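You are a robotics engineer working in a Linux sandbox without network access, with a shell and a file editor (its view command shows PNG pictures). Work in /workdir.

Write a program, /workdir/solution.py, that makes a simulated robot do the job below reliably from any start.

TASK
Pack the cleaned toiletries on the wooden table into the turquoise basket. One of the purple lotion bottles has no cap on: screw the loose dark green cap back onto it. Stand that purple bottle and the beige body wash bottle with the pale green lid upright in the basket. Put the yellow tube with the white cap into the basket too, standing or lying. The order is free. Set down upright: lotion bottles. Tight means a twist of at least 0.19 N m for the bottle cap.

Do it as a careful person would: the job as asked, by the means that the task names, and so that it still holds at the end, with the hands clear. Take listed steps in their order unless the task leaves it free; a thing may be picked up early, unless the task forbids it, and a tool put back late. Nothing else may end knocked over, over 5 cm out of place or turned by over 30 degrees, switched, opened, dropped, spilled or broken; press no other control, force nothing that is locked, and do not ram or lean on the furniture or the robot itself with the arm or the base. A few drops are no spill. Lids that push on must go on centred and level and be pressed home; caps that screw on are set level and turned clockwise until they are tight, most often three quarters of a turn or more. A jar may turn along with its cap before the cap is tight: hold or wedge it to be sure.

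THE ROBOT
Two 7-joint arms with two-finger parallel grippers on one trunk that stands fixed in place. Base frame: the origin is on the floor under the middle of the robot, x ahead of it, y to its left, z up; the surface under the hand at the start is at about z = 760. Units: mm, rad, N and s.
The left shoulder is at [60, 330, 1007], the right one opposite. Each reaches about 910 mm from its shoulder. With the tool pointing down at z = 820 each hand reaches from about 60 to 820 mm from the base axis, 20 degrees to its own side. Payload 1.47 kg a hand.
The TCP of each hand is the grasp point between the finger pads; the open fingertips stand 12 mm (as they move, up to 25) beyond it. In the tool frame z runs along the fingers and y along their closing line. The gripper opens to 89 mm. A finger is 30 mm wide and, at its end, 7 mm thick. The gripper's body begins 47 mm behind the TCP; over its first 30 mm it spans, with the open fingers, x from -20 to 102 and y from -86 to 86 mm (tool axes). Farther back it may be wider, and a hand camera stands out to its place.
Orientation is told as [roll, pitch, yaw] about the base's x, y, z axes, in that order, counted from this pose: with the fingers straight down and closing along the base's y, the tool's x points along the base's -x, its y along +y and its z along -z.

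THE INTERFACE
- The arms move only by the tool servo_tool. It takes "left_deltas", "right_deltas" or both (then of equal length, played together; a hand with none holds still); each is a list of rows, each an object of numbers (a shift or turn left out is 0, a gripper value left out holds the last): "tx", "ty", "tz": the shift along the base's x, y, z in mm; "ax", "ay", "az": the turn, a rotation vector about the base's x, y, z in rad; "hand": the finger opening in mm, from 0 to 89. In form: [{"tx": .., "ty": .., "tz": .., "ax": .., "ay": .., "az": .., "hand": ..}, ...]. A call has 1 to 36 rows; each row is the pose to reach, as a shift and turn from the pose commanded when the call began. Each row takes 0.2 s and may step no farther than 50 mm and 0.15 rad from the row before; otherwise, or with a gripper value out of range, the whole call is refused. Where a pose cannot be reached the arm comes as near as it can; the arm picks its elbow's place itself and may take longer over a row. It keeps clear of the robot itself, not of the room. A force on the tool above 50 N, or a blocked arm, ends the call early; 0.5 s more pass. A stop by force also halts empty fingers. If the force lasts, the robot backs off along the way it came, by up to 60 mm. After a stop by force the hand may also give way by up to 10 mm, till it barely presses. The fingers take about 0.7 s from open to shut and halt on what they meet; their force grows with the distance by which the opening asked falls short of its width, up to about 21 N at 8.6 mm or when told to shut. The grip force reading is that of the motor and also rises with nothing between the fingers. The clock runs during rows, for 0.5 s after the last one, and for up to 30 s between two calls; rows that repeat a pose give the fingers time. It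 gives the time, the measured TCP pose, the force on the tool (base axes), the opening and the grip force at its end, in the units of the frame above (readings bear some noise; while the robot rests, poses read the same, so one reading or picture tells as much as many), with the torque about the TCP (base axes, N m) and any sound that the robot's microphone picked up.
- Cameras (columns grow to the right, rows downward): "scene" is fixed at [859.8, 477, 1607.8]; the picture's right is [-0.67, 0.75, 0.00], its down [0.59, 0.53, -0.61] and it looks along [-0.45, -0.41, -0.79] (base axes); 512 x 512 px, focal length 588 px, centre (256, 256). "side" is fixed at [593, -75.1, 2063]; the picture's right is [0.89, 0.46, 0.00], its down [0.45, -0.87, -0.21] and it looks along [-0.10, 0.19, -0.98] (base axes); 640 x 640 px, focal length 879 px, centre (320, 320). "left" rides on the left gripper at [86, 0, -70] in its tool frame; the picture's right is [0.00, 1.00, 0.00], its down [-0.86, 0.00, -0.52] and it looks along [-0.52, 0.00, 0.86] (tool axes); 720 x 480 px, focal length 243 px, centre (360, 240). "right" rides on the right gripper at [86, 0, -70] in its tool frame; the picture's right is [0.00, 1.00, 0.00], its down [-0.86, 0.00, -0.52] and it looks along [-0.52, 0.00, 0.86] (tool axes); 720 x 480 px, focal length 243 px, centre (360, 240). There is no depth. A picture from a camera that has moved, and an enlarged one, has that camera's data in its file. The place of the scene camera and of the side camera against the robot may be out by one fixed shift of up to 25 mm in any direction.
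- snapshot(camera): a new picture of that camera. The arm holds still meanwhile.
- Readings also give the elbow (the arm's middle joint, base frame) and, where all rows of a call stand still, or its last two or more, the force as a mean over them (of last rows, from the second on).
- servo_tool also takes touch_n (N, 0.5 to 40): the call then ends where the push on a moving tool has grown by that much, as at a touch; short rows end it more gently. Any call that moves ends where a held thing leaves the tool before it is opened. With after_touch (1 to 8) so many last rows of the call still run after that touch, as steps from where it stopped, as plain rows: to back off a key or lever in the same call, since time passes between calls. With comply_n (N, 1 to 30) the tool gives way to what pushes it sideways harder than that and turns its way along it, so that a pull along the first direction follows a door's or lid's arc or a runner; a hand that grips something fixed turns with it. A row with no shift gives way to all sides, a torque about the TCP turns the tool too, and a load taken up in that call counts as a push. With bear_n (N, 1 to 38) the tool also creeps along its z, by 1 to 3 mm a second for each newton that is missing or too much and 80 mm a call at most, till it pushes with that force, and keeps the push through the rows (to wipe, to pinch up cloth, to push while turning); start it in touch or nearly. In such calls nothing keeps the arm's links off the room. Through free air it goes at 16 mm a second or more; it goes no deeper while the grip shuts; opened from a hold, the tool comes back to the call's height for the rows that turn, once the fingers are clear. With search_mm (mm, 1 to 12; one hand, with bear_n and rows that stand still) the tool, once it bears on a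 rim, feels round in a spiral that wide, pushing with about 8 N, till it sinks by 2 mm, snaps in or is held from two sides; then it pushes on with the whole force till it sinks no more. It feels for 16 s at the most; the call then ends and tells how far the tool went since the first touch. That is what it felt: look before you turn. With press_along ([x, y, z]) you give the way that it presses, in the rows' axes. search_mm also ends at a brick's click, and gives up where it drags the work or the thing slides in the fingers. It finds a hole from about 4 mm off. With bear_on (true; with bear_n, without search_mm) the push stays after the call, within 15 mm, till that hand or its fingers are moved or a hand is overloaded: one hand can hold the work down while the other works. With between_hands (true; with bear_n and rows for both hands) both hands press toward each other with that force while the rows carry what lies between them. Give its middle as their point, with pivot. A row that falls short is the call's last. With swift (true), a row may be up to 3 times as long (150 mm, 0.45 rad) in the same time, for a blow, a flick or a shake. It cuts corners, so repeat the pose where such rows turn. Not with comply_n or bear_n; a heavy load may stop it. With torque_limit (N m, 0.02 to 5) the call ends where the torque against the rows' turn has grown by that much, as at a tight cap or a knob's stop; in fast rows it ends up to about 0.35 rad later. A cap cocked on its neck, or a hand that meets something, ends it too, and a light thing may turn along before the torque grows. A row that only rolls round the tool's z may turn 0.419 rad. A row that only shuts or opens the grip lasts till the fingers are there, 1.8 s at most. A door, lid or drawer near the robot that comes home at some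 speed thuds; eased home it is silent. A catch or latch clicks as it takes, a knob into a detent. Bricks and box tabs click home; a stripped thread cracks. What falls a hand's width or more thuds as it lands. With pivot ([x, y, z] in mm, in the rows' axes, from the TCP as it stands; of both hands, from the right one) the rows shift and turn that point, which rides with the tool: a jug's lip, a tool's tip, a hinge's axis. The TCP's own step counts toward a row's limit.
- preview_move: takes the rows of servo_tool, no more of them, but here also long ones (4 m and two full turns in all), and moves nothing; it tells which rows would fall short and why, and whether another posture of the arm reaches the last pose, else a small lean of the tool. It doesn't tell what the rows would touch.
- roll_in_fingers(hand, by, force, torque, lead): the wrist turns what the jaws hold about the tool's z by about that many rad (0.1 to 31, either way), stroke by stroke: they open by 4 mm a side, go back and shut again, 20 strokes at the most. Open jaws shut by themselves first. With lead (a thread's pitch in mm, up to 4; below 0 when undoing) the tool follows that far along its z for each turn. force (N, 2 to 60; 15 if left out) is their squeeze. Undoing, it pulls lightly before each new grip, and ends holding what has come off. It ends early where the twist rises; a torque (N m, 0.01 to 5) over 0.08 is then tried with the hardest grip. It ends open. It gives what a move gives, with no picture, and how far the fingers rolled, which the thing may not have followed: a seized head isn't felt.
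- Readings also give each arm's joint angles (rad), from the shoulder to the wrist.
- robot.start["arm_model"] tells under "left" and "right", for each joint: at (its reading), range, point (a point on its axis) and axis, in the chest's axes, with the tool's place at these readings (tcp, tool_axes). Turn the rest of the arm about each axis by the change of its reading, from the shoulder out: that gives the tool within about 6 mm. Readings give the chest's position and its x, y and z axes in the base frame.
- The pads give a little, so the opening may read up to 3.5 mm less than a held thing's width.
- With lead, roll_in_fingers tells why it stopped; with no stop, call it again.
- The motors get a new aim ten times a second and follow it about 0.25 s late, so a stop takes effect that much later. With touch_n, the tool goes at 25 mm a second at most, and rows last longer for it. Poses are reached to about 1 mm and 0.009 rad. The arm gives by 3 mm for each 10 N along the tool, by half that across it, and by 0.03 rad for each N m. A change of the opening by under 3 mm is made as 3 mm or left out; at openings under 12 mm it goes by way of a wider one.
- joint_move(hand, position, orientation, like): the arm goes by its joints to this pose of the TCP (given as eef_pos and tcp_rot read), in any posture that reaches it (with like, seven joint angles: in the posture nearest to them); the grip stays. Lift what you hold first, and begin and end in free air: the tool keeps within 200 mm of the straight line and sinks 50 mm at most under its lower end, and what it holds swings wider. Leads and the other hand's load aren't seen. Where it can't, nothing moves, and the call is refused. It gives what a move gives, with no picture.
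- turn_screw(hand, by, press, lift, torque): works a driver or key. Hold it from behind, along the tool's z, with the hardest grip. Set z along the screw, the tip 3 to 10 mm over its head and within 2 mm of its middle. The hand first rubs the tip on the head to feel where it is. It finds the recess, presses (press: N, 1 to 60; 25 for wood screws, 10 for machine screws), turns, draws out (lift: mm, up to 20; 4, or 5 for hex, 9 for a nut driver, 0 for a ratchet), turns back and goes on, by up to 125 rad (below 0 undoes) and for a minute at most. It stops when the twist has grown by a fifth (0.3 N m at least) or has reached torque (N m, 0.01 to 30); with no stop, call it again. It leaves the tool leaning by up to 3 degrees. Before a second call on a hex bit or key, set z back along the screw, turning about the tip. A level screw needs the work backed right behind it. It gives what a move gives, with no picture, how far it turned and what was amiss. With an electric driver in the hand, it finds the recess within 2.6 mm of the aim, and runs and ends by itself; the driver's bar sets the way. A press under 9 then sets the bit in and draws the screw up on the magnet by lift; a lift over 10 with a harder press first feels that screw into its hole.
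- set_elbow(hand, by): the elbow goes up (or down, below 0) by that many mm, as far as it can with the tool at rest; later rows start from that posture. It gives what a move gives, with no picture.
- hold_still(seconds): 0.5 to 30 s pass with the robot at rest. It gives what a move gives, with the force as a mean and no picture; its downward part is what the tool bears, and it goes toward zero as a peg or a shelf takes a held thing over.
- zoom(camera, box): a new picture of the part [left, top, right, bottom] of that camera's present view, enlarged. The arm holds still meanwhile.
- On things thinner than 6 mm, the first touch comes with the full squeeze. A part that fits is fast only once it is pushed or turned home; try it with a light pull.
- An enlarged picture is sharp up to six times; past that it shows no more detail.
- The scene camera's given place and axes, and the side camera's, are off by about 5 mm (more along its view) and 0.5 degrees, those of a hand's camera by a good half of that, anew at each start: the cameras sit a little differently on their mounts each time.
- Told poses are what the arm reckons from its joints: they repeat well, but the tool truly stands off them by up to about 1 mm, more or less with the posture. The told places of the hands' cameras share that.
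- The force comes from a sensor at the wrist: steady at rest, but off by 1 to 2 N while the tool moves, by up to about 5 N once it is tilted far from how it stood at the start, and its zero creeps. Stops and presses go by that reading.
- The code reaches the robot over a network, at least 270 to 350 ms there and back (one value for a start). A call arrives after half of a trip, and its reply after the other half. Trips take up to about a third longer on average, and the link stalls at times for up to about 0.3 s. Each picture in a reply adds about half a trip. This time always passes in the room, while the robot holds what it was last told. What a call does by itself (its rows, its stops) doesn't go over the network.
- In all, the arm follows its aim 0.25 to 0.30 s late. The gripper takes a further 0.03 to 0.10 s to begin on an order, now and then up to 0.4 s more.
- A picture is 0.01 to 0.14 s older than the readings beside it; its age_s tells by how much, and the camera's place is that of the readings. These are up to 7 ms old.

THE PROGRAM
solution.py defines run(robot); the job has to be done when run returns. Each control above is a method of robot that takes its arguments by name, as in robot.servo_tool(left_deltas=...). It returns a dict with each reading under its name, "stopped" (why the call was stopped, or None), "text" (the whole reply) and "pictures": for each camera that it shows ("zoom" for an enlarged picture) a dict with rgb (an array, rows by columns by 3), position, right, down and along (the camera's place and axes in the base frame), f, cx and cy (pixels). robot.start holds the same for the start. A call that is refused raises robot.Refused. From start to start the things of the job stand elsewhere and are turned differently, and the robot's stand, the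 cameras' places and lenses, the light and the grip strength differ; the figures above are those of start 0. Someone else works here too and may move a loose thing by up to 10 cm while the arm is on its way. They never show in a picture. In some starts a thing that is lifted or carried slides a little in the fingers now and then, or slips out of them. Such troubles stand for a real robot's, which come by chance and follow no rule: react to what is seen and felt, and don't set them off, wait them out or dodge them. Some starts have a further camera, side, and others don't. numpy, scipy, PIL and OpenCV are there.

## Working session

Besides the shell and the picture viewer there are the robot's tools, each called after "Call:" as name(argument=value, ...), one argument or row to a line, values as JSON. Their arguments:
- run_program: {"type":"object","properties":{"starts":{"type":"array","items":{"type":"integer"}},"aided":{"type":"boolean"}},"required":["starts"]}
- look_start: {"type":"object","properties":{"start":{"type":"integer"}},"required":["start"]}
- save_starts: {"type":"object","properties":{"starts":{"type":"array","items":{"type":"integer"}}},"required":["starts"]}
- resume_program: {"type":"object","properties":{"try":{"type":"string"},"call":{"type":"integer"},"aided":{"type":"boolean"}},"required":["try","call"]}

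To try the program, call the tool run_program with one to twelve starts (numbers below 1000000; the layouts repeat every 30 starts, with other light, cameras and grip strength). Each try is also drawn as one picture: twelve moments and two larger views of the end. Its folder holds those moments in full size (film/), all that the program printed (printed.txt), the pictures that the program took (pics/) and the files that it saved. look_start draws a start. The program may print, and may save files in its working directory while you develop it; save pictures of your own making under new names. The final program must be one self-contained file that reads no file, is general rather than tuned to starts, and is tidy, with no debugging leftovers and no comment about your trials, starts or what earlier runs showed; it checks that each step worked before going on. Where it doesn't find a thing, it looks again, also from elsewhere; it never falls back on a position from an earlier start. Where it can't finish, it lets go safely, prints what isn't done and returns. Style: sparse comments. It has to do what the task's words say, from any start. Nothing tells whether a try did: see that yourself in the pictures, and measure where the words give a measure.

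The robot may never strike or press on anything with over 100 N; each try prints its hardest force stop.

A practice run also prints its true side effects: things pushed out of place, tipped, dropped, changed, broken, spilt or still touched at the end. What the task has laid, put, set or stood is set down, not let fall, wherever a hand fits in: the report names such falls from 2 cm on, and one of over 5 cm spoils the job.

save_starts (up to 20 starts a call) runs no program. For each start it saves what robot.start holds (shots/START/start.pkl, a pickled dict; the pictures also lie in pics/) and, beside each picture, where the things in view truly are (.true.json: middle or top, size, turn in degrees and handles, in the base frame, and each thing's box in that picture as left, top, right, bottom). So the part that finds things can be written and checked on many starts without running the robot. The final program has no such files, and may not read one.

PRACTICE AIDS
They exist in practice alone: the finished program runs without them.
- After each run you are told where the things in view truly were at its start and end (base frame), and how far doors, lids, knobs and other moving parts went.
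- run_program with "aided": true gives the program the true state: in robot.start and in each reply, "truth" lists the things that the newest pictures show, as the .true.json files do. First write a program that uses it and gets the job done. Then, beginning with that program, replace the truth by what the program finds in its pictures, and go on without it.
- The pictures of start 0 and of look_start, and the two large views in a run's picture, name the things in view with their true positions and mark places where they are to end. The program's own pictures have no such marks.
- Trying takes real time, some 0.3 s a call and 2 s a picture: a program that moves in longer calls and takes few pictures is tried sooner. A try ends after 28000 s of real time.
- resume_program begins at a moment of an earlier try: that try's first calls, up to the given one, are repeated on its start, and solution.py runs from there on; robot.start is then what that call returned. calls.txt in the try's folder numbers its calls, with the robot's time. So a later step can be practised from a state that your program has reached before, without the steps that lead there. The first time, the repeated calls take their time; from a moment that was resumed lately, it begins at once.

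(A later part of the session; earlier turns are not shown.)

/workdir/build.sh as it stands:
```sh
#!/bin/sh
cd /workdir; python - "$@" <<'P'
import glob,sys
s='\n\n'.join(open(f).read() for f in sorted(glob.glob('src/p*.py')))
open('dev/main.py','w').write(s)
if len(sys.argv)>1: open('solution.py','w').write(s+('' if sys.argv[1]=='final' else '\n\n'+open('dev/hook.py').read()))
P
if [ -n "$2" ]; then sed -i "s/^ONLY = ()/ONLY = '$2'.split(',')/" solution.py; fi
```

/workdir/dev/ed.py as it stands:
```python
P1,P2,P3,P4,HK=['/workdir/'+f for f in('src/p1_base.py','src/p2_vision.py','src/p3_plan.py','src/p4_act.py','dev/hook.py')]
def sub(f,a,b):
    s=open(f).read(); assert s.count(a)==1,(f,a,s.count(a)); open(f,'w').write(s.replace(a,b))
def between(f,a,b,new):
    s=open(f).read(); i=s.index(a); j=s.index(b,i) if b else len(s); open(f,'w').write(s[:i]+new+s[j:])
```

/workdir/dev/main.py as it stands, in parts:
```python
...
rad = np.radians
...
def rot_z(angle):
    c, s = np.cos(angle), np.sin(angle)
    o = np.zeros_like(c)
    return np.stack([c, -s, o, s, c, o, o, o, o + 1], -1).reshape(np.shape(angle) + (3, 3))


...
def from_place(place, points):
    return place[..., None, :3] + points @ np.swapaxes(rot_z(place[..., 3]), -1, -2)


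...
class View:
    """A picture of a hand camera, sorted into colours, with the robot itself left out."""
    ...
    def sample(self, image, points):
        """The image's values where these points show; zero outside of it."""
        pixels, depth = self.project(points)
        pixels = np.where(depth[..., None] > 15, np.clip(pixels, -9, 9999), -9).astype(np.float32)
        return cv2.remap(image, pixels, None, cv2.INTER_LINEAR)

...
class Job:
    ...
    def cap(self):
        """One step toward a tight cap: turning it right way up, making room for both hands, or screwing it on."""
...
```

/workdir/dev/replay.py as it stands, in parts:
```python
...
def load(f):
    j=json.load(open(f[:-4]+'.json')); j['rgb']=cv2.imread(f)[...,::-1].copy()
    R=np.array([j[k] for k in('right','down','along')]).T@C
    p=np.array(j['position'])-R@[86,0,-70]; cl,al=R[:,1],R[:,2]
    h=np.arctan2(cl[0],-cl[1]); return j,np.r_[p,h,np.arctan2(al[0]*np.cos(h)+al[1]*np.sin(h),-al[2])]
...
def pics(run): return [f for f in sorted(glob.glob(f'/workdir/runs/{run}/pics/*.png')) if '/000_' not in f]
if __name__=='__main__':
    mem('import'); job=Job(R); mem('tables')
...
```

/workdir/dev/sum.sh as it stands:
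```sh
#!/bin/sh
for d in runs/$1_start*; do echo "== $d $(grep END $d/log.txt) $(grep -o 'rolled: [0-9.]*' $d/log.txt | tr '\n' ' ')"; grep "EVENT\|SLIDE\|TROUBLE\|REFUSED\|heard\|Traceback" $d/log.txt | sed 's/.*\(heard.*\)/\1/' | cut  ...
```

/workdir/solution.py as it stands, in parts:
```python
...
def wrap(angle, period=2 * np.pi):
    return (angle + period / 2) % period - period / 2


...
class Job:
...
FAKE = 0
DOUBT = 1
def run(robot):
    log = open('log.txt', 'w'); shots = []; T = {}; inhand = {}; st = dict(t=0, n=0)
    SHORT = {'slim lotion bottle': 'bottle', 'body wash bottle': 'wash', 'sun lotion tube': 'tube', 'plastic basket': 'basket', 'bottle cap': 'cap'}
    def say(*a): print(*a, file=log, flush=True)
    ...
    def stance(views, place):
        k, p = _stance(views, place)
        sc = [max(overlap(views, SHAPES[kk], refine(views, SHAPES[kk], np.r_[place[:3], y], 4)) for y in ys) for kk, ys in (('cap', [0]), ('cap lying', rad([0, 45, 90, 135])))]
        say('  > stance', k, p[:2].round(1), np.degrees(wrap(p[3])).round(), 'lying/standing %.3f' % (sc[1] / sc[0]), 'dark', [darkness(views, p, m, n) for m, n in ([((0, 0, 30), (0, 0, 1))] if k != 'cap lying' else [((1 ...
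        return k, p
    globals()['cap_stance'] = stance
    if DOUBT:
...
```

```bash
cd /workdir && grep -v "^[0-9]" runs/034_start4114/log.txt | cut -c1-200 | head -70; python - <<'E'
import cv2,numpy as np,glob
fs=sorted(glob.glob('runs/034_start4114/pics/*zoom*.png')); print(len(fs),cv2.imread(fs[0]).shape)
ims=[cv2.resize(cv2.imread(f),(300,300)) for f in fs]
while len(ims)%3: ims.append(ims[0]*0)
cv2.imwrite('view/cap.png',np.vstack([np.hstack(ims[k:k+3]) for k in range(0,len(ims),3)]))
E
```

```text
  > survey basket(800 233 -2) open(570 -30 103) wash(740 206 150) tube(789 241 150) cap(545 -247 0) off [[-0.8, -1.4, 0.4], [1.2, -4.1, 6.1]] [9.9s]
  > stance cap upturned [ 547.4 -248.7] 0.0 lying/standing 0.857 dark [np.float32(1.7792037)] T None
  > transfer cap r c0/0 x-16 z30 h0 t55 o58 ->(540,-240,0) lift52 [0.5s]
  > observe #24  cap upturned(548 -249 0) [0.1s]
  > observe #26  cap upturned(548 -249 0) [0.1s]
  > observe #28  cap upturned(548 -249 0) [0.1s]
      T bottle 570 -30 840 102 0
      T wash 737 206 824 152 0
      T tube 807 228 777 59 85
      T basket 799 235 800 178 0
      T cap 546 -249 775 74 180
      T cap 543 -249 777 74 180
      T cap 531 -245 804 77 148
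   SLIDE cap [  0.8   0.6   0.  -32. ]
  > observe #32  basket(800 233 -2) e(1.4 -2.0 0) [0.1s]
      T cap 519 -242 815 84 115
   SLIDE cap [  0.4  -0.4   0.4 -65. ]
  > observe #34  basket(800 233 -2) e(1.4 -2.0 0) [0.1s]
      T cap 518 -240 805 89 93
   SLIDE cap [  0.3   0.3   0.6 -87. ]
  > observe #36  basket(800 233 -2) e(1.4 -2.0 0) [0.1s]
      T cap 518 -240 796 89 93
      T cap 518 -240 777 89 93
      T cap 520 -246 776 90 90
   SLIDE cap [  3.    6.3  -0.1 -90. ]
  > observe #41  cap(540 -240 0) e(20.0 6.0 0) [0.1s]
  > stance cap lying [ 521.2 -247.4] -180.0 lying/standing 1.105 dark [np.float32(0.81590295), None] T (520.0, -246.0, 776.0, 91.0, 90)
  > transfer cap r c0/0 x17 z30 h180 t55 o58 ->(510,-240,-180) lift52 [0.1s]
  > observe #54  cap lying(521 -247 -180) e(1.2 -1.4 0) [0.1s]
  > observe #56  cap lying(521 -247 -180) e(1.2 -1.4 0) [0.1s]
  > observe #58  cap lying(521 -247 -180) e(1.2 -1.4 0) [0.1s]
      T cap 520 -247 776 89 89
      T cap 520 -247 801 89 90
      T cap 518 -244 820 83 57
   SLIDE cap [  0.1  -0.3   0.2 -33. ]
  > observe #62  basket(800 233 -2) e(1.4 -2.0 0) [0.1s]
      T cap 513 -242 821 79 24
   SLIDE cap [  0.1  -0.1   0.2 -66. ]
  > observe #64  basket(800 233 -2) e(1.4 -2.0 0) [0.1s]
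      T cap 510 -240 799 78 0
   SLIDE cap [ -0.1   0.4   0.7 -90. ]
  > observe #66  basket(800 233 -2) e(1.4 -2.0 0) [0.1s]
      T cap 510 -240 792 78 1
      T cap 510 -239 775 78 0
  > observe #71  cap(510 -240 -180) e(0.0 -1.0 -0) [0.1s]
  > stance cap [ 510.5 -240.6] 0.0 lying/standing 0.934 dark [np.float32(0.6011671)] T (510.0, -239.0, 775.0, 78.0, 0)
  > observe #85  open(570 -30 103) e(-0.2 -0.2 1) [0.1s]
  > observe #87  open(570 -30 103) e(-0.2 -0.2 1) [0.1s]
  > observe #89  open(570 -30 103) e(-0.2 -0.2 1) [0.1s]
  > transfer cap r c0/0 x0 z32 h0 t0 o58 ->(571,-30,30) lift213 [0.1s]
  > observe #93  cap(510 -242 0) e(0.5 -2.6 -0) [0.1s]
  > observe #95  cap(512 -241 0) e(1.5 -1.6 -0) [0.1s]
  > observe #97  cap(512 -240 0) e(2.0 -1.1 -0) [0.1s]
      T cap 510 -241 775 78 0
      T cap 509 -241 800 78 0
      T cap 533 -156 869 91 0
      T cap 557 -73 962 103 0
      T cap 569 -31 972 108 1
      T cap 569 -31 959 108 0
      T cap 569 -31 923 108 1
      T bottle 570 -29 840 99 0
      T cap 569 -29 920 109 0
  > transfer bottle l c2/4 x6 z111 h180 t45 o65 ->(861,261,163) lift217 [0.1s]
  > observe #113  capped(570 -30 101) e(0.2 -1.5 2) [0.1s]
  > observe #115  capped(570 -31 102) e(0.2 -2.0 3) [0.1s]
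  > observe #117  capped(570 -30 100) e(-0.3 -1.0 1) [0.1s]
      T bottle 570 -29 871 99 1
      T cap 569 -29 951 109 1
      T bottle 629 31 871 114 0
      T cap 629 31 951 124 0
9 (480, 720, 3)
```

View /workdir/view/cap.png

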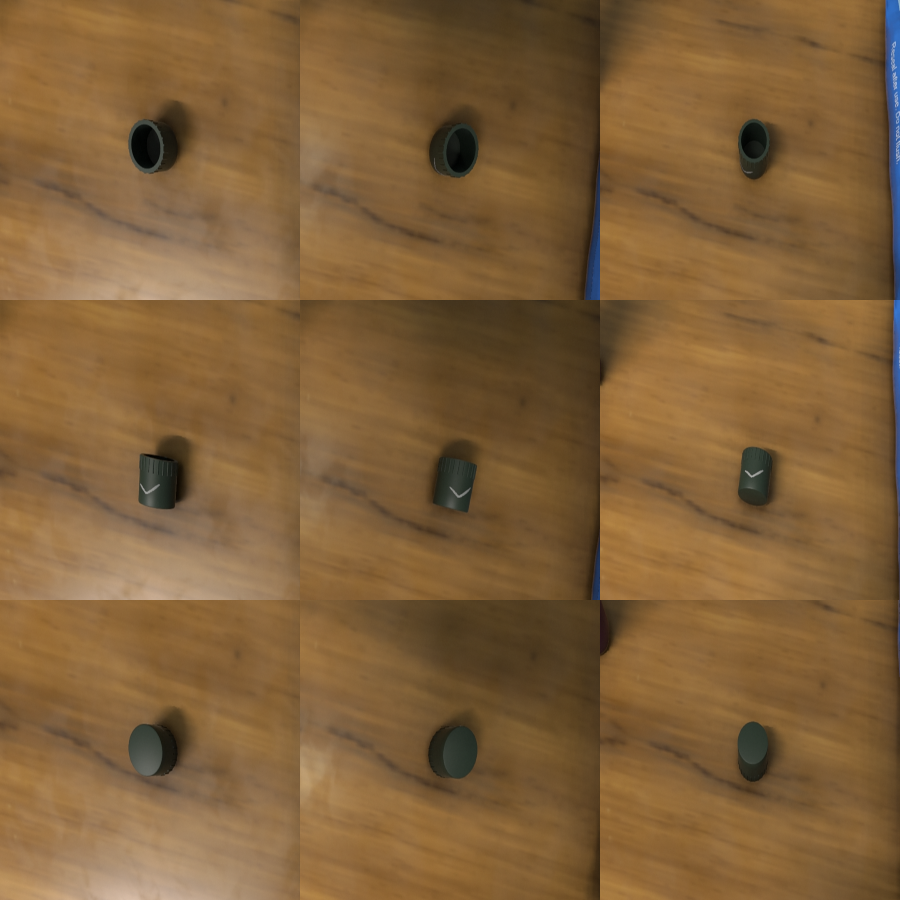

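```bash
cd /workdir && grep "^[0-9]" runs/034_start4114/log.txt | sed -n '14,30p' | sed 's/ q \[[^]]*\]//; s/ M \[[^]]*\]//' | cut -c1-160
```

```text
29 359s servo r  (532.4 -248.7 790.1 -0 55) o30.8 F [0.6, -1.3, 0.9]  
30 360s servo r  (531.7 -249.3 814.2 -0 55) o30.8 F [0.5, -1.5, 0.7]  
31 363s servo r  (540.5 -244.8 841.2 -0 23) o30.8 F [0.6, -0.5, 0.2]  
33 366s servo r  (547.7 -242.5 841.3 0 -10) o30.8 F [-0.4, 0.3, -0.4]  
35 369s servo r  (555.2 -239.9 817.2 0 -35) o30.8 F [-0.9, 0.9, 0.0]  
37 371s servo r {'touch_n': 4} (555.0 -240.2 807.9 0 -35) o30.8 F [-0.9, 0.7, -0.1]  
38 374s servo r {'touch_n': 2.5} (554.7 -240.3 789.2 -0 -35) o30.8 F [-0.9, 0.6, 0.4] TOUCH 
39 376s servo r  (554.6 -240.3 789.2 -0 -35) o42.8 F [-1.1, 0.8, 0.1]  
40 381s servo r  (534.0 -243.3 1051.7 1 -35) o42.8 F [-1.2, 0.7, 0.2]  
42 386s joint r  (517.5 -447.6 1079.6 11 20) o42.8 F [0.3, -0.3, 0.2]  
43 388s servo r  (517.8 -447.9 1080.2 11 20) o88.8 F [0.3, -0.2, 0.2]  
46 391s joint r  (443.9 -54.5 1080.0 10 20) o88.8 F [0.2, -0.3, 0.2]  
49 395s joint r  (323.4 -281.1 1080.2 11 40) o88.8 F [0.3, -0.8, 0.5]  
52 398s servo r  (323.5 -280.9 1080.4 11 40) o57.6 F [0.3, -0.7, 0.6]  
53 400s joint r  (503.7 -247.5 1048.4 -0 55) o57.6 F [0.5, -1.6, 0.6]  
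55 404s servo r  (504.7 -247.8 848.9 -0 55) o57.6 F [0.3, -1.4, 0.7]  
57 408s servo r {'touch_n': 4} (503.8 -247.5 789.8 0 55) o57.6 F [0.6, -1.6, 0.6]  
```

```bash
cd /workdir/dev && python - <<'E'
from ed import *
sub(HK,"        return k, p\n    globals()",'''        exams.append(([dict(b=v.brightness.astype(np.float16), u=v.usable, told=v.told, axes=v.axes, focal=v.focal, centre=v.centre, off=v.eye.offset) for v in views], k, p, T.get('cap')))
        _pk.dump(exams, open('exams.pkl', 'wb'))
        if DRILL and len(exams) == 1: k = 'cap upturned'; say('   EVENT drill: lay it')
        if DRILL and len(exams) == 2 and k == 'cap lying': p = p + [0, 0, 0, np.pi]; say('   EVENT drill: wrong end')
        return k, p
    exams = []
    if DRILL:
        _staging = Job.staging; goal = robot.start['left_eef_pos'][0] * 1000 + robot.start['pictures']['left']['rgb'].astype(int).sum()
        def staging(s, name, without=()):
            places, costs = _staging(s, name, without)
            return places, costs + (name == 'cap' and len(exams) == 1) * 6 * abs(wrap(places[:, 3] - goal))
        Job.staging = staging
    globals()''')
sub(HK,"DOUBT = 1\n","DOUBT = 1\nDRILL = 1\n")
E
cd .. && ./build.sh dev cap && grep -n "^ONLY\|^DRILL" solution.py
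```

```text
1862:ONLY = 'cap'.split(',')
1865:DRILL = 1
```

Call:
run_program(
  starts=[0,31,62,7,68,131,12,76],
  aided=true,
)

```text
start 0: the program ran to its end; ended at 432 s after 241 calls; force stops 0; side effects: none; picture: runs/035_start0/film.png
truly, at the start (base frame, mm): slim lotion bottle middle [654.0, 1.0, 840.0], turned -61.0 degrees; basket top [606.0, 342.0, 764.0], turned -73.0 degrees; body wash bottle middle [530.0, 90.0, 821.0], turned -55.0 degrees; sun lotion tube middle [652.0, 154.0, 774.0], turned 154.0 degrees; plastic basket middle [606.0, 342.0, 800.0], turned -73.0 degrees; body wash bottle lid middle [530.0, 90.0, 889.0], turned to -0.0 degrees (shut 0.0, open 150.0); bottle cap middle [540.0, -100.0, 775.0], turned -90.0 degrees
truly, at the end (base frame, mm): slim lotion bottle middle [572.0, -29.0, 840.0], turned 3.0 degrees; basket top [606.0, 342.0, 764.0], turned -73.0 degrees; body wash bottle middle [530.0, 90.0, 821.0], turned -55.0 degrees; sun lotion tube middle [652.0, 154.0, 774.0], turned 154.0 degrees; plastic basket middle [606.0, 342.0, 800.0], turned -73.0 degrees; wipes pack flap middle [577.0, -353.0, 797.0], turned to -0.0 degrees (shut 0.0, open 176.0); wet wipe middle [578.0, -358.0, 783.0], its own corners [[658.0, -292.0, 783.0], [480.0, -322.0, 783.0], [487.0, -359.0, 784.0], [664.0, -329.0, 784.0]], 66% lying open; wipes pack middle [577.0, -353.0, 778.0], turned -170.0 degrees; body wash bottle lid middle [530.0, 90.0, 889.0], turned to -0.0 degrees (shut 0.0, open 150.0)
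truly, parts that move: body wash bottle lid turns from 0 (shut) to 150 (open) degrees: -0 at the start, -0 to -0 on the way, -0 at the end; wipes pack flap turns from 0 (shut) to 176 (open) degrees: -0 at the start, -0 to -0 on the way, -0 at the end; shampoo bottle lid turns from 0 (shut) to 150 (open) degrees: -0 at the start, -0 to -0 on the way, -0 at the end
All is packed, and the cap is tight.

start 31: the program ran to its end; ended at 665 s after 326 calls; force stops 0; side effects: none; picture: runs/035_start31/film.png
truly, at the start (base frame, mm): slim lotion bottle middle [619.0, -48.0, 840.0], turned -3.0 degrees; basket top [659.0, 327.0, 764.0], turned -137.0 degrees; body wash bottle middle [422.0, -117.0, 821.0], turned 86.0 degrees; sun lotion tube middle [815.0, -231.0, 774.0], turned 29.0 degrees; plastic basket middle [659.0, 327.0, 800.0], turned -137.0 degrees; body wash bottle lid middle [422.0, -117.0, 889.0], turned to -0.0 degrees (shut 0.0, open 150.0); bottle cap middle [490.0, -100.0, 775.0], turned -90.0 degrees; wipes pack flap middle [527.0, -353.0, 797.0], turned to -0.0 degrees (shut 0.0, open 176.0); wet wipe middle [528.0, -358.0, 783.0], its own corners [[608.0, -292.0, 783.0], [430.0, -322.0, 783.0], [437.0, -359.0, 784.0], [614.0, -329.0, 784.0]], 66% lying open; wipes pack middle [527.0, -354.0, 778.0], turned -170.0 degrees
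truly, at the end (base frame, mm): slim lotion bottle middle [619.0, -48.0, 840.0], turned -3.0 degrees; basket top [659.0, 327.0, 764.0], turned -137.0 degrees; body wash bottle middle [422.0, -117.0, 821.0], turned 86.0 degrees; sun lotion tube middle [815.0, -231.0, 774.0], turned 29.0 degrees; plastic basket middle [659.0, 327.0, 800.0], turned -137.0 degrees; body wash bottle lid middle [422.0, -117.0, 889.0], turned to -0.0 degrees (shut 0.0, open 150.0); wipes pack flap middle [527.0, -353.0, 797.0], turned to -0.0 degrees (shut 0.0, open 176.0); bottle cap middle [392.0, -236.0, 776.0], turned -113.0 degrees; wet wipe middle [528.0, -358.0, 783.0], its own corners [[608.0, -292.0, 783.0], [430.0, -322.0, 783.0], [437.0, -359.0, 784.0], [614.0, -329.0, 784.0]], 66% lying open; wipes pack middle [527.0, -354.0, 778.0], turned -170.0 degrees
truly, parts that move: body wash bottle lid turns from 0 (shut) to 150 (open) degrees: -0 at the start, -0 to -0 on the way, -0 at the end; wipes pack flap turns from 0 (shut) to 176 (open) degrees: -0 at the start, -0 to -0 on the way, -0 at the end; shampoo bottle lid turns from 0 (shut) to 150 (open) degrees: -0 at the start, -0 to -0 on the way, -0 at the end
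Looking again: joint_move was refused: it found no way there; nothing moved
Looking again: joint_move was refused: it found no way there; nothing moved
Looking again: joint_move was refused: it found no way there; nothing moved
Looking again: joint_move was refused: it found no way there; nothing moved
Looking again: joint_move was refused: it found no way there; nothing moved
Looking again: joint_move was refused: it found no way there; nothing moved
Looking again: joint_move was refused: it found no way there; nothing moved
Looking again: joint_move was refused: it found no way there; nothing moved
Looking again: joint_move was refused: it found no way there; nothing moved
Looking again: joint_move was refused: it found no way there; nothing moved
Looking again: joint_move was refused: it found no way there; nothing moved
Looking again: joint_move was refused: it found no way there; nothing moved
Looking again: joint_move was refused: it found no way there; nothing moved
Not done: cap

start 62: the program ran to its end; ended at 757 s after 426 calls; force stops 0; side effects: none; picture: runs/035_start62/film.png
truly, at the start (base frame, mm): slim lotion bottle middle [738.0, -123.0, 840.0], turned 176.0 degrees; basket top [811.0, 278.0, 764.0], turned 110.0 degrees; body wash bottle middle [443.0, 170.0, 821.0], turned -53.0 degrees; sun lotion tube middle [750.0, -287.0, 774.0], turned -22.0 degrees; plastic basket middle [811.0, 278.0, 800.0], turned 110.0 degrees; body wash bottle lid middle [443.0, 170.0, 889.0], turned to -0.0 degrees (shut 0.0, open 150.0); bottle cap middle [540.0, -150.0, 775.0], turned -90.0 degrees; wipes pack flap middle [577.0, -403.0, 797.0], turned to -0.0 degrees (shut 0.0, open 176.0)
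truly, at the end (base frame, mm): slim lotion bottle middle [569.0, 1.0, 840.0], turned 174.0 degrees; basket top [811.0, 278.0, 764.0], turned 110.0 degrees; body wash bottle middle [443.0, 170.0, 821.0], turned -53.0 degrees; sun lotion tube middle [750.0, -287.0, 774.0], turned -22.0 degrees; plastic basket middle [811.0, 278.0, 800.0], turned 110.0 degrees; body wash bottle lid middle [443.0, 170.0, 889.0], turned to -0.0 degrees (shut 0.0, open 150.0); wipes pack flap middle [577.0, -403.0, 797.0], turned to -0.0 degrees (shut 0.0, open 176.0); wet wipe middle [578.0, -408.0, 783.0], its own corners [[658.0, -342.0, 783.0], [480.0, -372.0, 783.0], [487.0, -409.0, 784.0], [664.0, -379.0, 784.0]], 66% lying open; wipes pack middle [577.0, -404.0, 778.0], turned -170.0 degrees
truly, parts that move: body wash bottle lid turns from 0 (shut) to 150 (open) degrees: -0 at the start, -0 to -0 on the way, -0 at the end; wipes pack flap turns from 0 (shut) to 176 (open) degrees: -0 at the start, -0 to -0 on the way, -0 at the end; shampoo bottle lid turns from 0 (shut) to 150 (open) degrees: -0 at the start, -0 to -0 on the way, -0 at the end
All is packed, and the cap is tight.

start 7: the program ran to its end; ended at 787 s after 477 calls; force stops 0; side effects: none; picture: runs/035_start7/film.png
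truly, at the start (base frame, mm): slim lotion bottle middle [680.0, 136.0, 840.0], turned 164.0 degrees; basket top [807.0, 378.0, 764.0], turned 94.0 degrees; body wash bottle middle [384.0, -56.0, 821.0], turned -175.0 degrees; sun lotion tube middle [746.0, -189.0, 774.0], turned 8.0 degrees; plastic basket middle [807.0, 378.0, 800.0], turned 94.0 degrees; body wash bottle lid middle [384.0, -56.0, 889.0], turned to -0.0 degrees (shut 0.0, open 150.0); bottle cap middle [540.0, -100.0, 775.0], turned -90.0 degrees
truly, at the end (base frame, mm): slim lotion bottle middle [680.0, 136.0, 840.0], turned 164.0 degrees; basket top [807.0, 378.0, 764.0], turned 94.0 degrees; body wash bottle middle [384.0, -56.0, 821.0], turned -175.0 degrees; sun lotion tube middle [746.0, -189.0, 774.0], turned 8.0 degrees; plastic basket middle [807.0, 378.0, 800.0], turned 94.0 degrees; wipes pack flap middle [577.0, -353.0, 797.0], turned to -0.0 degrees (shut 0.0, open 176.0); body wash bottle lid middle [384.0, -56.0, 889.0], turned to -0.0 degrees (shut 0.0, open 150.0); wet wipe middle [578.0, -358.0, 783.0], its own corners [[658.0, -292.0, 783.0], [480.0, -322.0, 783.0], [487.0, -359.0, 784.0], [664.0, -329.0, 784.0]], 66% lying open; wipes pack middle [577.0, -354.0, 778.0], turned -170.0 degrees
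truly, parts that move: body wash bottle lid turns from 0 (shut) to 150 (open) degrees: -0 at the start, -0 to -0 on the way, -0 at the end; wipes pack flap turns from 0 (shut) to 176 (open) degrees: -0 at the start, -0 to -0 on the way, -0 at the end; shampoo bottle lid turns from 0 (shut) to 150 (open) degrees: -0 at the start, -0 to -0 on the way, -0 at the end
Not done: cap

start 68: the program ran to its end; ended at 475 s after 250 calls; force stops 0; side effects: none; picture: runs/035_start68/film.png
truly, at the start (base frame, mm): slim lotion bottle middle [710.0, 147.0, 840.0], turned 135.0 degrees; basket top [733.0, 362.0, 764.0], turned 1.0 degrees; body wash bottle middle [444.0, 218.0, 821.0], turned -111.0 degrees; sun lotion tube middle [633.0, 95.0, 774.0], turned 164.0 degrees; plastic basket middle [733.0, 362.0, 800.0], turned 1.0 degrees; body wash bottle lid middle [444.0, 218.0, 889.0], turned to -0.0 degrees (shut 0.0, open 150.0); bottle cap middle [540.0, -100.0, 775.0], turned -90.0 degrees; tube cap middle [649.0, 155.0, 780.0], turned 164.0 degrees
truly, at the end (base frame, mm): slim lotion bottle middle [710.0, 147.0, 840.0], turned 135.0 degrees; basket top [733.0, 362.0, 764.0], turned 1.0 degrees; body wash bottle middle [444.0, 218.0, 821.0], turned -111.0 degrees; sun lotion tube middle [633.0, 95.0, 774.0], turned 164.0 degrees; plastic basket middle [733.0, 362.0, 800.0], turned 1.0 degrees; body wash bottle lid middle [444.0, 218.0, 889.0], turned to -0.0 degrees (shut 0.0, open 150.0); wipes pack flap middle [577.0, -353.0, 797.0], turned to -0.0 degrees (shut 0.0, open 176.0); wet wipe middle [578.0, -358.0, 783.0], its own corners [[658.0, -292.0, 783.0], [480.0, -322.0, 783.0], [487.0, -359.0, 784.0], [664.0,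 -329.0, 784.0]], 66% lying open; wipes pack middle [577.0, -354.0, 778.0], turned -170.0 degrees
truly, parts that move: body wash bottle lid turns from 0 (shut) to 150 (open) degrees: -0 at the start, -0 to -0 on the way, -0 at the end; wipes pack flap turns from 0 (shut) to 176 (open) degrees: -0 at the start, -0 to -0 on the way, -0 at the end; shampoo bottle lid turns from 0 (shut) to 150 (open) degrees: -0 at the start, -0 to -0 on the way, -0 at the end
Looking again: the cap slipped out of the fingers
Looking again: the cap slipped out of the fingers
Not done: cap

start 131: the program ran to its end; ended at 891 s after 539 calls; force stops 0; side effects: none; picture: runs/035_start131/film.png
truly, at the start (base frame, mm): slim lotion bottle middle [710.0, -53.0, 840.0], turned -29.0 degrees; basket top [771.0, 377.0, 764.0], turned 157.0 degrees; body wash bottle middle [462.0, 21.0, 821.0], turned -68.0 degrees; sun lotion tube middle [967.0, 151.0, 774.0], turned 98.0 degrees; plastic basket middle [771.0, 377.0, 800.0], turned 157.0 degrees; body wash bottle lid middle [462.0, 21.0, 889.0], turned to -0.0 degrees (shut 0.0, open 150.0); wipes pack flap middle [627.0, -353.0, 797.0], turned to -0.0 degrees (shut 0.0, open 176.0); wet wipe middle [628.0, -358.0, 783.0], its own corners [[708.0, -292.0, 783.0], [530.0, -322.0, 783.0], [537.0, -359.0, 784.0], [714.0, -329.0, 784.0]], 66% lying open; wipes pack middle [627.0, -353.0, 778.0], turned -170.0 degrees
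truly, at the end (base frame, mm): slim lotion bottle middle [710.0, -53.0, 840.0], turned -29.0 degrees; basket top [771.0, 377.0, 764.0], turned 157.0 degrees; body wash bottle middle [462.0, 21.0, 821.0], turned -68.0 degrees; sun lotion tube middle [967.0, 151.0, 774.0], turned 98.0 degrees; plastic basket middle [771.0, 377.0, 800.0], turned 157.0 degrees; bottle cap middle [511.0, -212.0, 776.0], turned 113.0 degrees; wipes pack flap middle [627.0, -353.0, 797.0], turned to -0.0 degrees (shut 0.0, open 176.0)
truly, parts that move: body wash bottle lid turns from 0 (shut) to 150 (open) degrees: -0 at the start, -0 to -0 on the way, -0 at the end; wipes pack flap turns from 0 (shut) to 176 (open) degrees: -0 at the start, -0 to -0 on the way, -0 at the end; shampoo bottle lid turns from 0 (shut) to 150 (open) degrees: -0 at the start, -0 to -0 on the way, -0 at the end
Looking again: the cap slipped out of the fingers
Looking again: the cap slipped out of the fingers
Not done: cap

start 12: the program ran to its end; ended at 503 s after 301 calls; force stops 0; side effects: none; picture: runs/035_start12/film.png
truly, at the start (base frame, mm): slim lotion bottle middle [724.0, -116.0, 840.0], turned -123.0 degrees; basket top [727.0, 190.0, 764.0], turned -155.0 degrees; body wash bottle middle [468.0, -97.0, 821.0], turned -17.0 degrees; sun lotion tube middle [873.0, -136.0, 774.0], turned 99.0 degrees; plastic basket middle [727.0, 190.0, 800.0], turned -155.0 degrees; body wash bottle lid middle [468.0, -97.0, 889.0], turned to -0.0 degrees (shut 0.0, open 150.0); bottle cap middle [590.0, -200.0, 775.0], turned -90.0 degrees; wipes pack flap middle [627.0, -453.0, 797.0], turned to -0.0 degrees (shut 0.0, open 176.0)
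truly, at the end (base frame, mm): slim lotion bottle middle [569.0, -29.0, 840.0], turned -58.0 degrees; basket top [727.0, 190.0, 764.0], turned -155.0 degrees; body wash bottle middle [468.0, -97.0, 821.0], turned -17.0 degrees; sun lotion tube middle [873.0, -136.0, 774.0], turned 99.0 degrees; plastic basket middle [727.0, 190.0, 800.0], turned -155.0 degrees; body wash bottle lid middle [468.0, -97.0, 889.0], turned to -0.0 degrees (shut 0.0, open 150.0); wipes pack flap middle [627.0, -453.0, 797.0], turned to -0.0 degrees (shut 0.0, open 176.0)
truly, parts that move: body wash bottle lid turns from 0 (shut) to 150 (open) degrees: -0 at the start, -0 to -0 on the way, -0 at the end; wipes pack flap turns from 0 (shut) to 176 (open) degrees: -0 at the start, -0 to -0 on the way, -0 at the end; shampoo bottle lid turns from 0 (shut) to 150 (open) degrees: -0 at the start, -0 to -0 on the way, -0 at the end
All is packed, and the cap is tight.

start 76: the program ran to its end; ended at 435 s after 225 calls; force stops 0; side effects: none; picture: runs/035_start76/film.png
truly, at the start (base frame, mm): slim lotion bottle middle [713.0, -148.0, 840.0], turned -63.0 degrees; basket top [823.0, 109.0, 764.0], turned -12.0 degrees; body wash bottle middle [414.0, 153.0, 821.0], turned 99.0 degrees; sun lotion tube middle [904.0, -249.0, 774.0], turned 110.0 degrees; plastic basket middle [823.0, 109.0, 800.0], turned -12.0 degrees; body wash bottle lid middle [414.0, 153.0, 889.0], turned to -0.0 degrees (shut 0.0, open 150.0); bottle cap middle [540.0, -200.0, 775.0], turned -90.0 degrees; wipes pack flap middle [577.0, -453.0, 797.0], turned to -0.0 degrees (shut 0.0, open 176.0); wet wipe middle [578.0, -458.0, 783.0], its own corners [[658.0, -392.0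, 783.0], [480.0, -422.0, 783.0], [487.0, -459.0, 784.0], [664.0, -429.0, 784.0]], 66% lying open; wipes pack middle [577.0, -454.0, 778.0], turned -170.0 degrees
truly, at the end (base frame, mm): slim lotion bottle middle [601.0, -58.0, 840.0], turned -22.0 degrees; basket top [823.0, 109.0, 764.0], turned -12.0 degrees; body wash bottle middle [414.0, 153.0, 821.0], turned 99.0 degrees; sun lotion tube middle [904.0, -249.0, 774.0], turned 110.0 degrees; plastic basket middle [823.0, 109.0, 800.0], turned -12.0 degrees; body wash bottle lid middle [414.0, 153.0, 889.0], turned to -0.0 degrees (shut 0.0, open 150.0); wipes pack flap middle [577.0, -453.0, 797.0], turned to -0.0 degrees (shut 0.0, open 176.0); wet wipe middle [578.0, -458.0, 783.0], its own corners [[658.0, -392.0, 783.0], [480.0, -422.0, 783.0], [487.0, -459.0, 784.0], [664.0, -429.0, 784.0]], 66% lying open; wipes pack middle [577.0, -454.0, 778.0], turned -170.0 degrees
truly, parts that move: body wash bottle lid turns from 0 (shut) to 150 (open) degrees: -0 at the start, -0 to -0 on the way, -0 at the end; wipes pack flap turns from 0 (shut) to 176 (open) degrees: -0 at the start, -0 to -0 on the way, -0 at the end; shampoo bottle lid turns from 0 (shut) to 150 (open) degrees: -0 at the start, -0 to -0 on the way, -0 at the end
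All is packed, and the cap is tight.
```

```bash
cd /workdir && for s in 0 31 62 7 68 131 12 76; do echo == $s; grep "> stance\|TROUBLE\|transfer cap\|> slide" runs/035_start$s/log.txt | sed 's/np.float32//g; s/lying\/standing/ls/; s/\([0-9]\.[0-9][0-9]\)[0-9]*/\1/g; s/\.0\b//g; s/ \[[0-9.]*s\]//; s/  > //; s/transfer cap/  mv/' | cut -c1-130 | uniq | head -22; done
```

```text
== 0
stance cap [ 539.4 -102.1] 0 ls 0.91 dark [(0.45)] T (540, -100, 775, -90, 0)
  mv r c0/5 x-14 z30 h330 t55 o58 ->(540,-120,-67) lift52
stance cap lying [ 541.  -120.5] -66 ls 1.04 dark [(1.38), (1.59)] T (541, -118, 776, -157, 90)
  mv r c1/2 x15 z32 h0 t-35 o58 ->(540,-180,24) lift50
stance cap upturned [ 540.  -179.7] 0 ls 0.82 dark [(1.99)] T (541, -178, 775, 94, 180)
  mv r c0/0 x12 z32 h390 t-35 o58 ->(540,-180,-157) lift50
stance cap lying [ 537.6 -177.2] 23 ls 1.08 dark [None, (1.81)] T (539, -175, 776, 113, 90)
  mv r c0/0 x15 z32 h0 t-35 o58 ->(540,-180,23) lift50
  mv r c0/0 x15 z32 h0 t-35 o58 ->(510,-180,19) lift50
  mv r c0/0 x15 z32 h0 t-35 o58 ->(540,-180,17) lift50
stance cap [ 540.9 -180.3] 0 ls 0.91 dark [(0.56)] T (542, -179, 775, 119, 0)
stance cap [ 540.9 -180.3] 0 ls 0.90 dark [(0.43)] T (542, -179, 775, 119, 0)
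  mv r c0/0 x0 z32 h60 t0 o58 ->(570,-30,0) lift225
== 31
stance cap [490.1 -99.7] 0 ls 0.93 dark [(0.42)] T (490, -100, 775, -90, 0)
  mv r c2/5 x12 z32 h330 t-35 o58 ->(390,-240,157) lift190
!!! TROUBLE joint_move was refused: it found no way there; nothing moved
== 62
stance cap [ 542.8 -148.3] 0 ls 0.91 dark [(0.56)] T (540, -150, 775, -90, 0)
  mv r c0/2 x12 z32 h390 t-35 o58 ->(540,-180,-135) lift50
stance cap lying [ 545.8 -179.7] -136 ls 1.17 dark [(1.10), None] T (543, -182, 776, -45, 90)
  mv r c0/0 x15 z32 h0 t-35 o58 ->(540,-180,44) lift50
stance cap upturned [ 543.5 -178. ] 0 ls 0.84 dark [(1.95)] T (540, -180, 775, -7, 180)
  mv r c0/0 x12 z32 h390 t-35 o58 ->(540,-180,-157) lift50
stance cap lying [ 544.  -181.2] -158 ls 1.11 dark [(1.39), None] T (541, -183, 776, -68, 90)
  mv r c0/0 x17 z30 h180 t55 o58 ->(540,-180,180) lift52
stance cap upturned [ 542.8 -178.8] 0 ls 0.84 dark [(2.00)] T (539, -180, 775, -47, 180)
  mv r c0/0 x12 z32 h390 t-35 o58 ->(540,-180,-157) lift50
stance cap lying [ 543.7 -178.5] -157 ls 1.12 dark [(1.42), None] T (541, -180, 776, -67, 90)
  mv r c0/0 x17 z30 h180 t55 o58 ->(540,-180,-157) lift52
stance cap upturned [ 544.3 -178.5] 0 ls 0.83 dark [(2.06)] T (541, -180, 776, -53, 179)
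  mv r c0/0 x12 z32 h390 t-35 o58 ->(540,-180,-157) lift50
stance cap lying [ 542.2 -176.3] -157 ls 1.12 dark [(1.62), None] T (539, -178, 776, -67, 90)
  mv r c0/0 x17 z30 h180 t55 o58 ->(540,-180,-157) lift52
stance cap upturned [ 543.4 -178.8] 0 ls 0.84 dark [(1.99)] T (540, -180, 776, -51, 179)
  mv r c0/0 x12 z32 h390 t-35 o58 ->(540,-180,-157) lift50
stance cap lying [ 543.7 -178.5] 22 ls 1.11 dark [None, (1.74)] T (541, -180, 776, -67, 90)
  mv r c2/3 x15 z32 h0 t-35 o58 ->(540,-180,22) lift50
stance cap [ 544.  -178.5] 0 ls 0.91 dark [(0.63)] T (541, -180, 775, -78, 0)
stance cap [ 543.7 -178.8] 0 ls 0.91 dark [(0.55)] T (541, -180, 775, -78, 0)
== 7
stance cap [ 541. -100.] 0 ls 0.91 dark [(0.50)] T (540, -100, 775, -90, 0)
  mv r c0/2 x-14 z30 h30 t55 o58 ->(540,-180,67) lift52
stance cap lying [ 542.9 -180.6] 67 ls 1.15 dark [(1.07), (1.93)] T (542, -180, 776, -22, 90)
slide done cap r push c12/-1 x34 z28 h-232 t0 o0 ->(573,-107,-136) lift0
stance cap lying [ 554.2 -162.1] -145 ls 1.13 dark [(1.68), None] T (553, -162, 776, -54, 90)
  mv r c0/0 x17 z30 h180 t55 o58 ->(540,-180,-145) lift52
stance cap upturned [ 540.9 -180.4] 0 ls 0.81 dark [(2.17)] T (540, -180, 775, -44, 180)
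  mv r c0/0 x12 z32 h390 t-35 o58 ->(540,-180,-157) lift50
stance cap lying [ 540.6 -179.7] -159 ls 1.10 dark [(1.53), None] T (540, -180, 776, -68, 90)
  mv r c0/0 x17 z30 h180 t55 o58 ->(540,-180,-159) lift52
stance cap upturned [ 540.9 -180.4] 0 ls 0.82 dark [(2.09)] T (539, -180, 776, -55, 179)
  mv r c0/0 x12 z32 h390 t-35 o58 ->(540,-180,-157) lift50
stance cap lying [ 539.4 -176.6] -158 ls 1.11 dark [(1.58), None] T (538, -176, 776, -68, 90)
  mv r c0/0 x17 z30 h180 t55 o58 ->(540,-180,-158) lift52
stance cap upturned [ 540.9 -179.1] 0 ls 0.82 dark [(2.18)] T (540, -179, 775, -52, 180)
  mv r c0/0 x12 z32 h390 t-35 o58 ->(540,-180,-157) lift50
stance cap lying [ 540.9 -179.4] -159 ls 1.09 dark [(1.53), None] T (540, -179, 776, -67, 90)
  mv r c0/0 x17 z30 h180 t55 o58 ->(540,-180,-159) lift52
stance cap upturned [ 540.5 -180.5] 0 ls 0.82 dark [(2.10)] T (539, -180, 775, -58, 180)
  mv r c0/0 x12 z32 h390 t-35 o58 ->(540,-180,-157) lift50
stance cap lying [ 540.6 -177.8] -159 ls 1.09 dark [(1.54), None] T (540, -177, 776, -68, 90)
  mv r c0/0 x17 z30 h180 t55 o58 ->(540,-180,-159) lift52
== 68
stance cap [540.9 -98.8] 0 ls 0.91 dark [(0.46)] T (540, -100, 775, -90, 0)
  mv r c0/2 x14 z32 h360 t-35 o58 ->(540,-180,-180) lift50
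stance cap lying [ 541.8 -181.5] -179 ls 1.13 dark [(0.98), None] T (540, -183, 776, -90, 90)
  mv r c0/0 x15 z32 h0 t-35 o58 ->(540,-180,1) lift50
stance cap upturned [ 541.2 -178.8] 0 ls 0.83 dark [(1.90)] T (540, -180, 775, -79, 180)
  mv r c0/0 x12 z32 h390 t-35 o58 ->(540,-180,-157) lift50
stance cap lying [ 542.8 -182.5] -158 ls 1.10 dark [(1.42), None] T (542, -184, 776, -67, 90)
  mv r c0/0 x17 z30 h180 t55 o58 ->(540,-180,-158) lift52
stance cap upturned [ 542.8 -177.9] 0 ls 0.83 dark [(1.87)] T (541, -179, 775, -105, 180)
  mv r c0/0 x12 z32 h390 t-35 o58 ->(540,-180,-157) lift50
!!! TROUBLE the cap slipped out of the fingers
stance cap lying [ 611.4 -144.3] -155 ls 1.09 dark [(0.95), None] T (610, -146, 776, -65, 90)
  mv r c0/1 x17 z30 h180 t55 o58 ->(570,-180,-133) lift52
!!! TROUBLE the cap slipped out of the fingers
== 131
stance cap [589.6 -99.9] 0 ls 0.91 dark [(0.47)] T (590, -100, 775, -90, 0)
  mv r c0/2 x-14 z30 h30 t55 o58 ->(540,-180,45) lift52
!!! TROUBLE the cap slipped out of the fingers
stance cap upturned [ 484.9 -198.6] 0 ls 0.83 dark [(2.25)] T (484, -199, 775, -48, 180)
  mv r c0/0 x12 z32 h390 t-35 o58 ->(510,-210,-157) lift50
stance cap lying [ 510.2 -209.2] -158 ls 1.10 dark [(1.55), None] T (510, -209, 776, -68, 90)
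  mv r c0/0 x17 z30 h180 t55 o58 ->(510,-210,-158) lift52
stance cap upturned [ 510.1 -209.6] 0 ls 0.83 dark [(2.03)] T (509, -210, 775, -54, 179)
  mv r c0/0 x7 z32 h420 t-35 o58 ->(510,-210,-157) lift50
stance cap lying [ 510.2 -209.8] -157 ls 1.11 dark [(1.50), None] T (510, -210, 776, -67, 90)
  mv r c0/0 x17 z30 h180 t55 o58 ->(510,-210,-157) lift52
stance cap upturned [ 510.4 -209.3] 0 ls 0.83 dark [(1.97)] T (510, -210, 775, -91, 180)
  mv r c0/0 x7 z32 h420 t-35 o58 ->(510,-210,-157) lift50
stance cap lying [ 510.5 -211.4] -157 ls 1.09 dark [(1.52), None] T (510, -212, 776, -67, 90)
  mv r c0/0 x17 z30 h180 t55 o58 ->(510,-210,-157) lift52
stance cap upturned [ 510.4 -209.9] 0 ls 0.83 dark [(1.98)] T (510, -210, 775, -137, 180)
  mv r c0/0 x7 z32 h420 t-35 o58 ->(510,-210,-157) lift50
!!! TROUBLE the cap slipped out of the fingers
stance cap lying [ 502.5 -212.6] -159 ls 1.08 dark [(1.50), None] T (503, -213, 776, 108, 89)
  mv r c0/0 x17 z30 h180 t55 o58 ->(510,-210,-159) lift52
stance cap upturned [ 510.1 -209.9] 0 ls 0.83 dark [(2.09)] T (510, -210, 776, -174, 179)
  mv r c0/0 x7 z32 h420 t-35 o58 ->(510,-210,-157) lift50
== 12
stance cap [ 590.2 -200. ] 0 ls 0.91 dark [(0.41)] T (590, -200, 775, -90, 0)
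  mv r c0/2 x12 z32 h330 t-35 o58 ->(600,-210,90) lift50
stance cap lying [ 603.1 -208.3] 90 ls 1.10 dark [(1.18), (2.58)] T (603, -208, 776, -180, 90)
  mv r c1/2 x15 z32 h0 t-35 o58 ->(600,-210,0) lift50
stance cap upturned [ 598.5 -210.5] 0 ls 0.82 dark [(1.95)] T (598, -211, 775, -134, 180)
  mv r c0/1 x12 z32 h330 t-35 o58 ->(600,-210,-180) lift50
stance cap lying [ 599.4 -207.4] -179 ls 1.12 dark [(1.41), None] T (599, -208, 776, -90, 90)
  mv r c0/1 x17 z30 h180 t55 o58 ->(570,-210,158) lift52
stance cap upturned [ 569.8 -208.3] 0 ls 0.83 dark [(1.94)] T (569, -208, 775, -116, 180)
  mv r c0/0 x7 z32 h420 t-35 o58 ->(570,-210,-135) lift50
stance cap lying [ 564.3 -208. ] 46 ls 1.14 dark [(1.11), (1.84)] T (565, -208, 776, -45, 90)
  mv r c2/2 x15 z32 h0 t-35 o58 ->(570,-210,46) lift50
stance cap [ 569.5 -210.8] 0 ls 0.91 dark [(0.47)] T (569, -211, 775, 23, 0)
stance cap [ 569.5 -210.8] 0 ls 0.91 dark [(0.39)] T (569, -211, 775, 23, 0)
  mv r c0/0 x0 z32 h0 t0 o58 ->(569,-31,30) lift222
== 76
stance cap [ 540.3 -202.5] 0 ls 0.92 dark [(0.49)] T (540, -200, 775, -90, 0)
  mv r c0/2 x7 z32 h420 t-35 o58 ->(540,-210,-135) lift50
stance cap lying [ 542.5 -214.2] -135 ls 1.15 dark [(0.87), None] T (542, -212, 776, -45, 90)
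  mv r c0/0 x15 z32 h0 t-35 o58 ->(540,-210,45) lift50
stance cap upturned [ 541.5 -212.7] 0 ls 0.85 dark [(1.97)] T (541, -211, 776, 33, 179)
  mv r c0/0 x-16 z30 h0 t55 o58 ->(540,-210,0) lift52
stance cap lying [ 540.3 -215.7] -178 ls 1.10 dark [(0.69), None] T (539, -213, 776, 90, 90)
  mv r c0/0 x17 z30 h180 t55 o58 ->(540,-240,-178) lift52
stance cap [ 539.4 -241.9] 0 ls 0.92 dark [(0.46)] T (539, -240, 775, 131, 0)
stance cap [ 539.4 -242.4] 0 ls 0.92 dark [(0.45)] T (539, -240, 775, 131, 0)
  mv r c0/0 x0 z32 h0 t0 o58 ->(600,-60,30) lift222
```

```bash
cd /workdir && cat > dev/exams.py <<'E'
import pickle,glob,sys,numpy as np,cv2
sys.path.insert(0,'/workdir/dev')
from main import *
class E: pass
def views_of(vs):
    out=[]
    for d in vs:
        v=View.__new__(View); v.eye=E(); v.eye.offset=d['off']; v.brightness=d['b'].astype(np.float32); v.usable=d['u']
        v.told,v.axes,v.focal,v.centre=d['told'],d['axes'],d['focal'],d['centre']; out.append(v)
    return out
def exams(pat):
    for f in sorted(glob.glob(f'/workdir/runs/{pat}/exams.pkl')):
        for i,(vs,k,p,T) in enumerate(pickle.load(open(f,'rb'))): yield f.split('/')[-2][4:]+'.%d'%i,views_of(vs),k,p,T
def face(v,p,m,n):
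    m=from_place(p,np.array([m],float))[0]; n=rot_z(p[3])@n
    up=np.array([0,0,1.]) if abs(n[2])<.5 else np.array([1.,0,0]); a=np.cross(n,up)
    g=(np.indices((45,45)).T-22); pts=m+g[...,:1]*a-g[...,1:]*up
    return (v.told-m)@n/np.linalg.norm(v.told-m), v.sample(v.brightness,pts)
if __name__=='__main__':
    rows={0:[],1:[]}; seen=set()
    for name,vs,k,p,T in exams('035*'):
        if k!='cap lying': continue
        key=(name.split('.')[0],round(T[3]/20))
        if key in seen: continue
        seen.add(key)
        if name=='start0.1': top=rad(T[3])+np.pi/2
        for w in (1,-1):
            for v in vs:
                c,im=face(v,p,(15*w,0,16),np.array([w,0,0.]))
                if c>0.15:
                    closed=np.cos(p[3]+(w<0)*np.pi-rad(T[3]-90))>0
                    im=cv2.resize(np.clip(np.exp(im)*400,0,255).astype(np.uint8),(135,135)); cv2.putText(im,'%s %.2f'%(name[5:],c),(2,12),0,.45,0); rows[int(closed)].append(im)
    out=[]
    for r in rows.values():
        while len(r)%10: r.append(r[0]*0)
        out+=[np.hstack(r[k:k+10]) for k in range(0,len(r),10)]+[np.full((15,1350),128,np.uint8)]
    cv2.imwrite('/workdir/view/cap.png',np.vstack(out))
E
cd dev && python exams.py; cd ..; sed 's/ q \[[^]]*\]//; s/ M \[[^]]*\]//' runs/035_start68/log.txt | grep -n "" | awk -F: '/slipped/{n++} {a[NR]=$0} /slipped/&&n==2{s=NR} END{for(i=s-9;i<s+14;i++)print a[i]}' | cut -c1-170; grep "T cap\|survey" runs/035_start68/log.txt | tail -5 | cut -c1-200; grep -B3 -A1 -m1 REFUSED runs/035_start31/log.txt | cut -c1-150
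```

```text
213:191 362s servo r  (596.1 -151.7 814.9 25 55) o31.2 F [0.1, -1.6, 0.8]  
214:      T cap 610 -146 801 -64 89
215:192 365s servo r  (590.9 -157.3 840.6 32 27) o31.2 F [-0.2, -0.4, 0.7]  
216:      T cap 596 -154 821 -33 61
217:   SLIDE cap [ -0.8  -0.8  -0.1 -28. ]
218:  > observe #193  basket(734 361 -179) e(1.0 -1.2 -0) [0.1s]
219:194 368s servo r  (585.6 -162.4 840.8 39 -1) o0.0 F [-0.4, 0.3, 0.9] stopped in row 5 (right hand): the held thing left the tool; the commanded pose is now the measur
220:      T cap 648 -207 775 125 180
221:   SLIDE cap [24.1 73.2 45.4 91. ]
222:!!! TROUBLE the cap slipped out of the fingers
223:195 371s servo r  (584.7 -163.3 1049.4 39 -1) o0.0 F [-0.1, 0.1, 0.1]  
224:196 373s joint r  (330.1 -399.5 1130.4 35 55) o0.0 F [-0.2, -1.9, 0.8]  
225:197 375s servo r  (330.4 -399.5 1130.4 35 55) o88.8 F [-0.3, -1.7, 0.6]  
226:198 378s joint l  (720.0 170.5 1075.1 -12 38) o88.8 F [0.6, 0.3, -0.1]  
227:200 382s joint l  (479.8 130.3 1079.4 80 0) o88.8 F [0.1, -0.5, 0.0]  
228:202 388s joint l  (330.2 400.3 1129.7 -35 55) o88.8 F [1.6, -0.3, -1.0]  
229:204 391s joint r  (720.6 -169.5 1075.1 12 38) o88.8 F [0.1, -0.9, 0.4]  
230:206 395s joint r  (480.0 -129.9 1080.0 -80 0) o88.8 F [-0.2, 0.2, 0.4]  
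231:208 400s joint r  (330.1 -399.7 1130.2 35 55) o88.8 F [-0.2, -1.5, 1.0]  
232:210 413s joint l  (639.6 380.9 1090.7 -50 30) o88.8 F [0.8, -0.5, -0.9]  
233:212 418s joint l  (359.8 160.2 1110.5 -10 25) o88.8 F [1.0, -0.2, -0.4]  
234:214 422s joint l  (329.9 400.7 1130.2 -35 55) o88.8 F [1.8, -0.1, -1.0]  
235:216 425s joint r  (640.7 -379.5 1090.5 50 30) o88.8 F [-0.3, -1.1, 0.4]  
  > survey basket(734 361 -179) e(1.0 -1.2 -0) open(709 147 138) e(-0.6 -0.4 3) wash(444 218 72) e(0.0 -0.2 3) tube(634 95 75) e(0.6 -0.1 1) cap(611 -145 0) e(1.1 0.8 0) off [[1.2, -2.8, 4.5], [1.5, 0
      T cap 610 -146 801 -64 89
      T cap 596 -154 821 -33 61
      T cap 648 -207 775 125 180
  > survey basket(734 362 0) e(1.2 -0.5 -1) open(709 147 138) e(-0.8 0.1 3) wash(444 219 74) e(0.0 0.8 5) tube(634 95 75) e(0.6 0.5 1) off [[0.9, -2.6, 3.9], [1.8, 0.4, 5.1]] [53.9s]
49 96s servo r  (385.2 -449.1 1080.0 15 20) o88.7 q [-0.41, -0.68, -0.07, 2.4, 0.2, 1.16, -0.78] F [-0.1, -0.3, 0.1] M [0.04, -0.01, 0.01]  
52 100s joint r  (279.6 -62.8 1080.1 15 20) o88.7 q [1.0, -0.68, 0.02, 2.4, -0.24, 1.18, 0.82] F [0.1, -0.4, 0.2] M [0.06, 0.02, 0.01]  
!!! TROUBLE joint_move was refused: it found no way there; nothing moved
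REFUSED joint_move joint_move was refused: it found no way there; nothing moved
55 105s joint r  (329.8 -400.6 1130.3 35 55) o88.7 q [-0.39, -1.08, -0.36, 2.64, 0.61, 1.24, -1.35] F [-0.2, -0.5, 0.4] M [0.02, 0.03, 0.01]  
```

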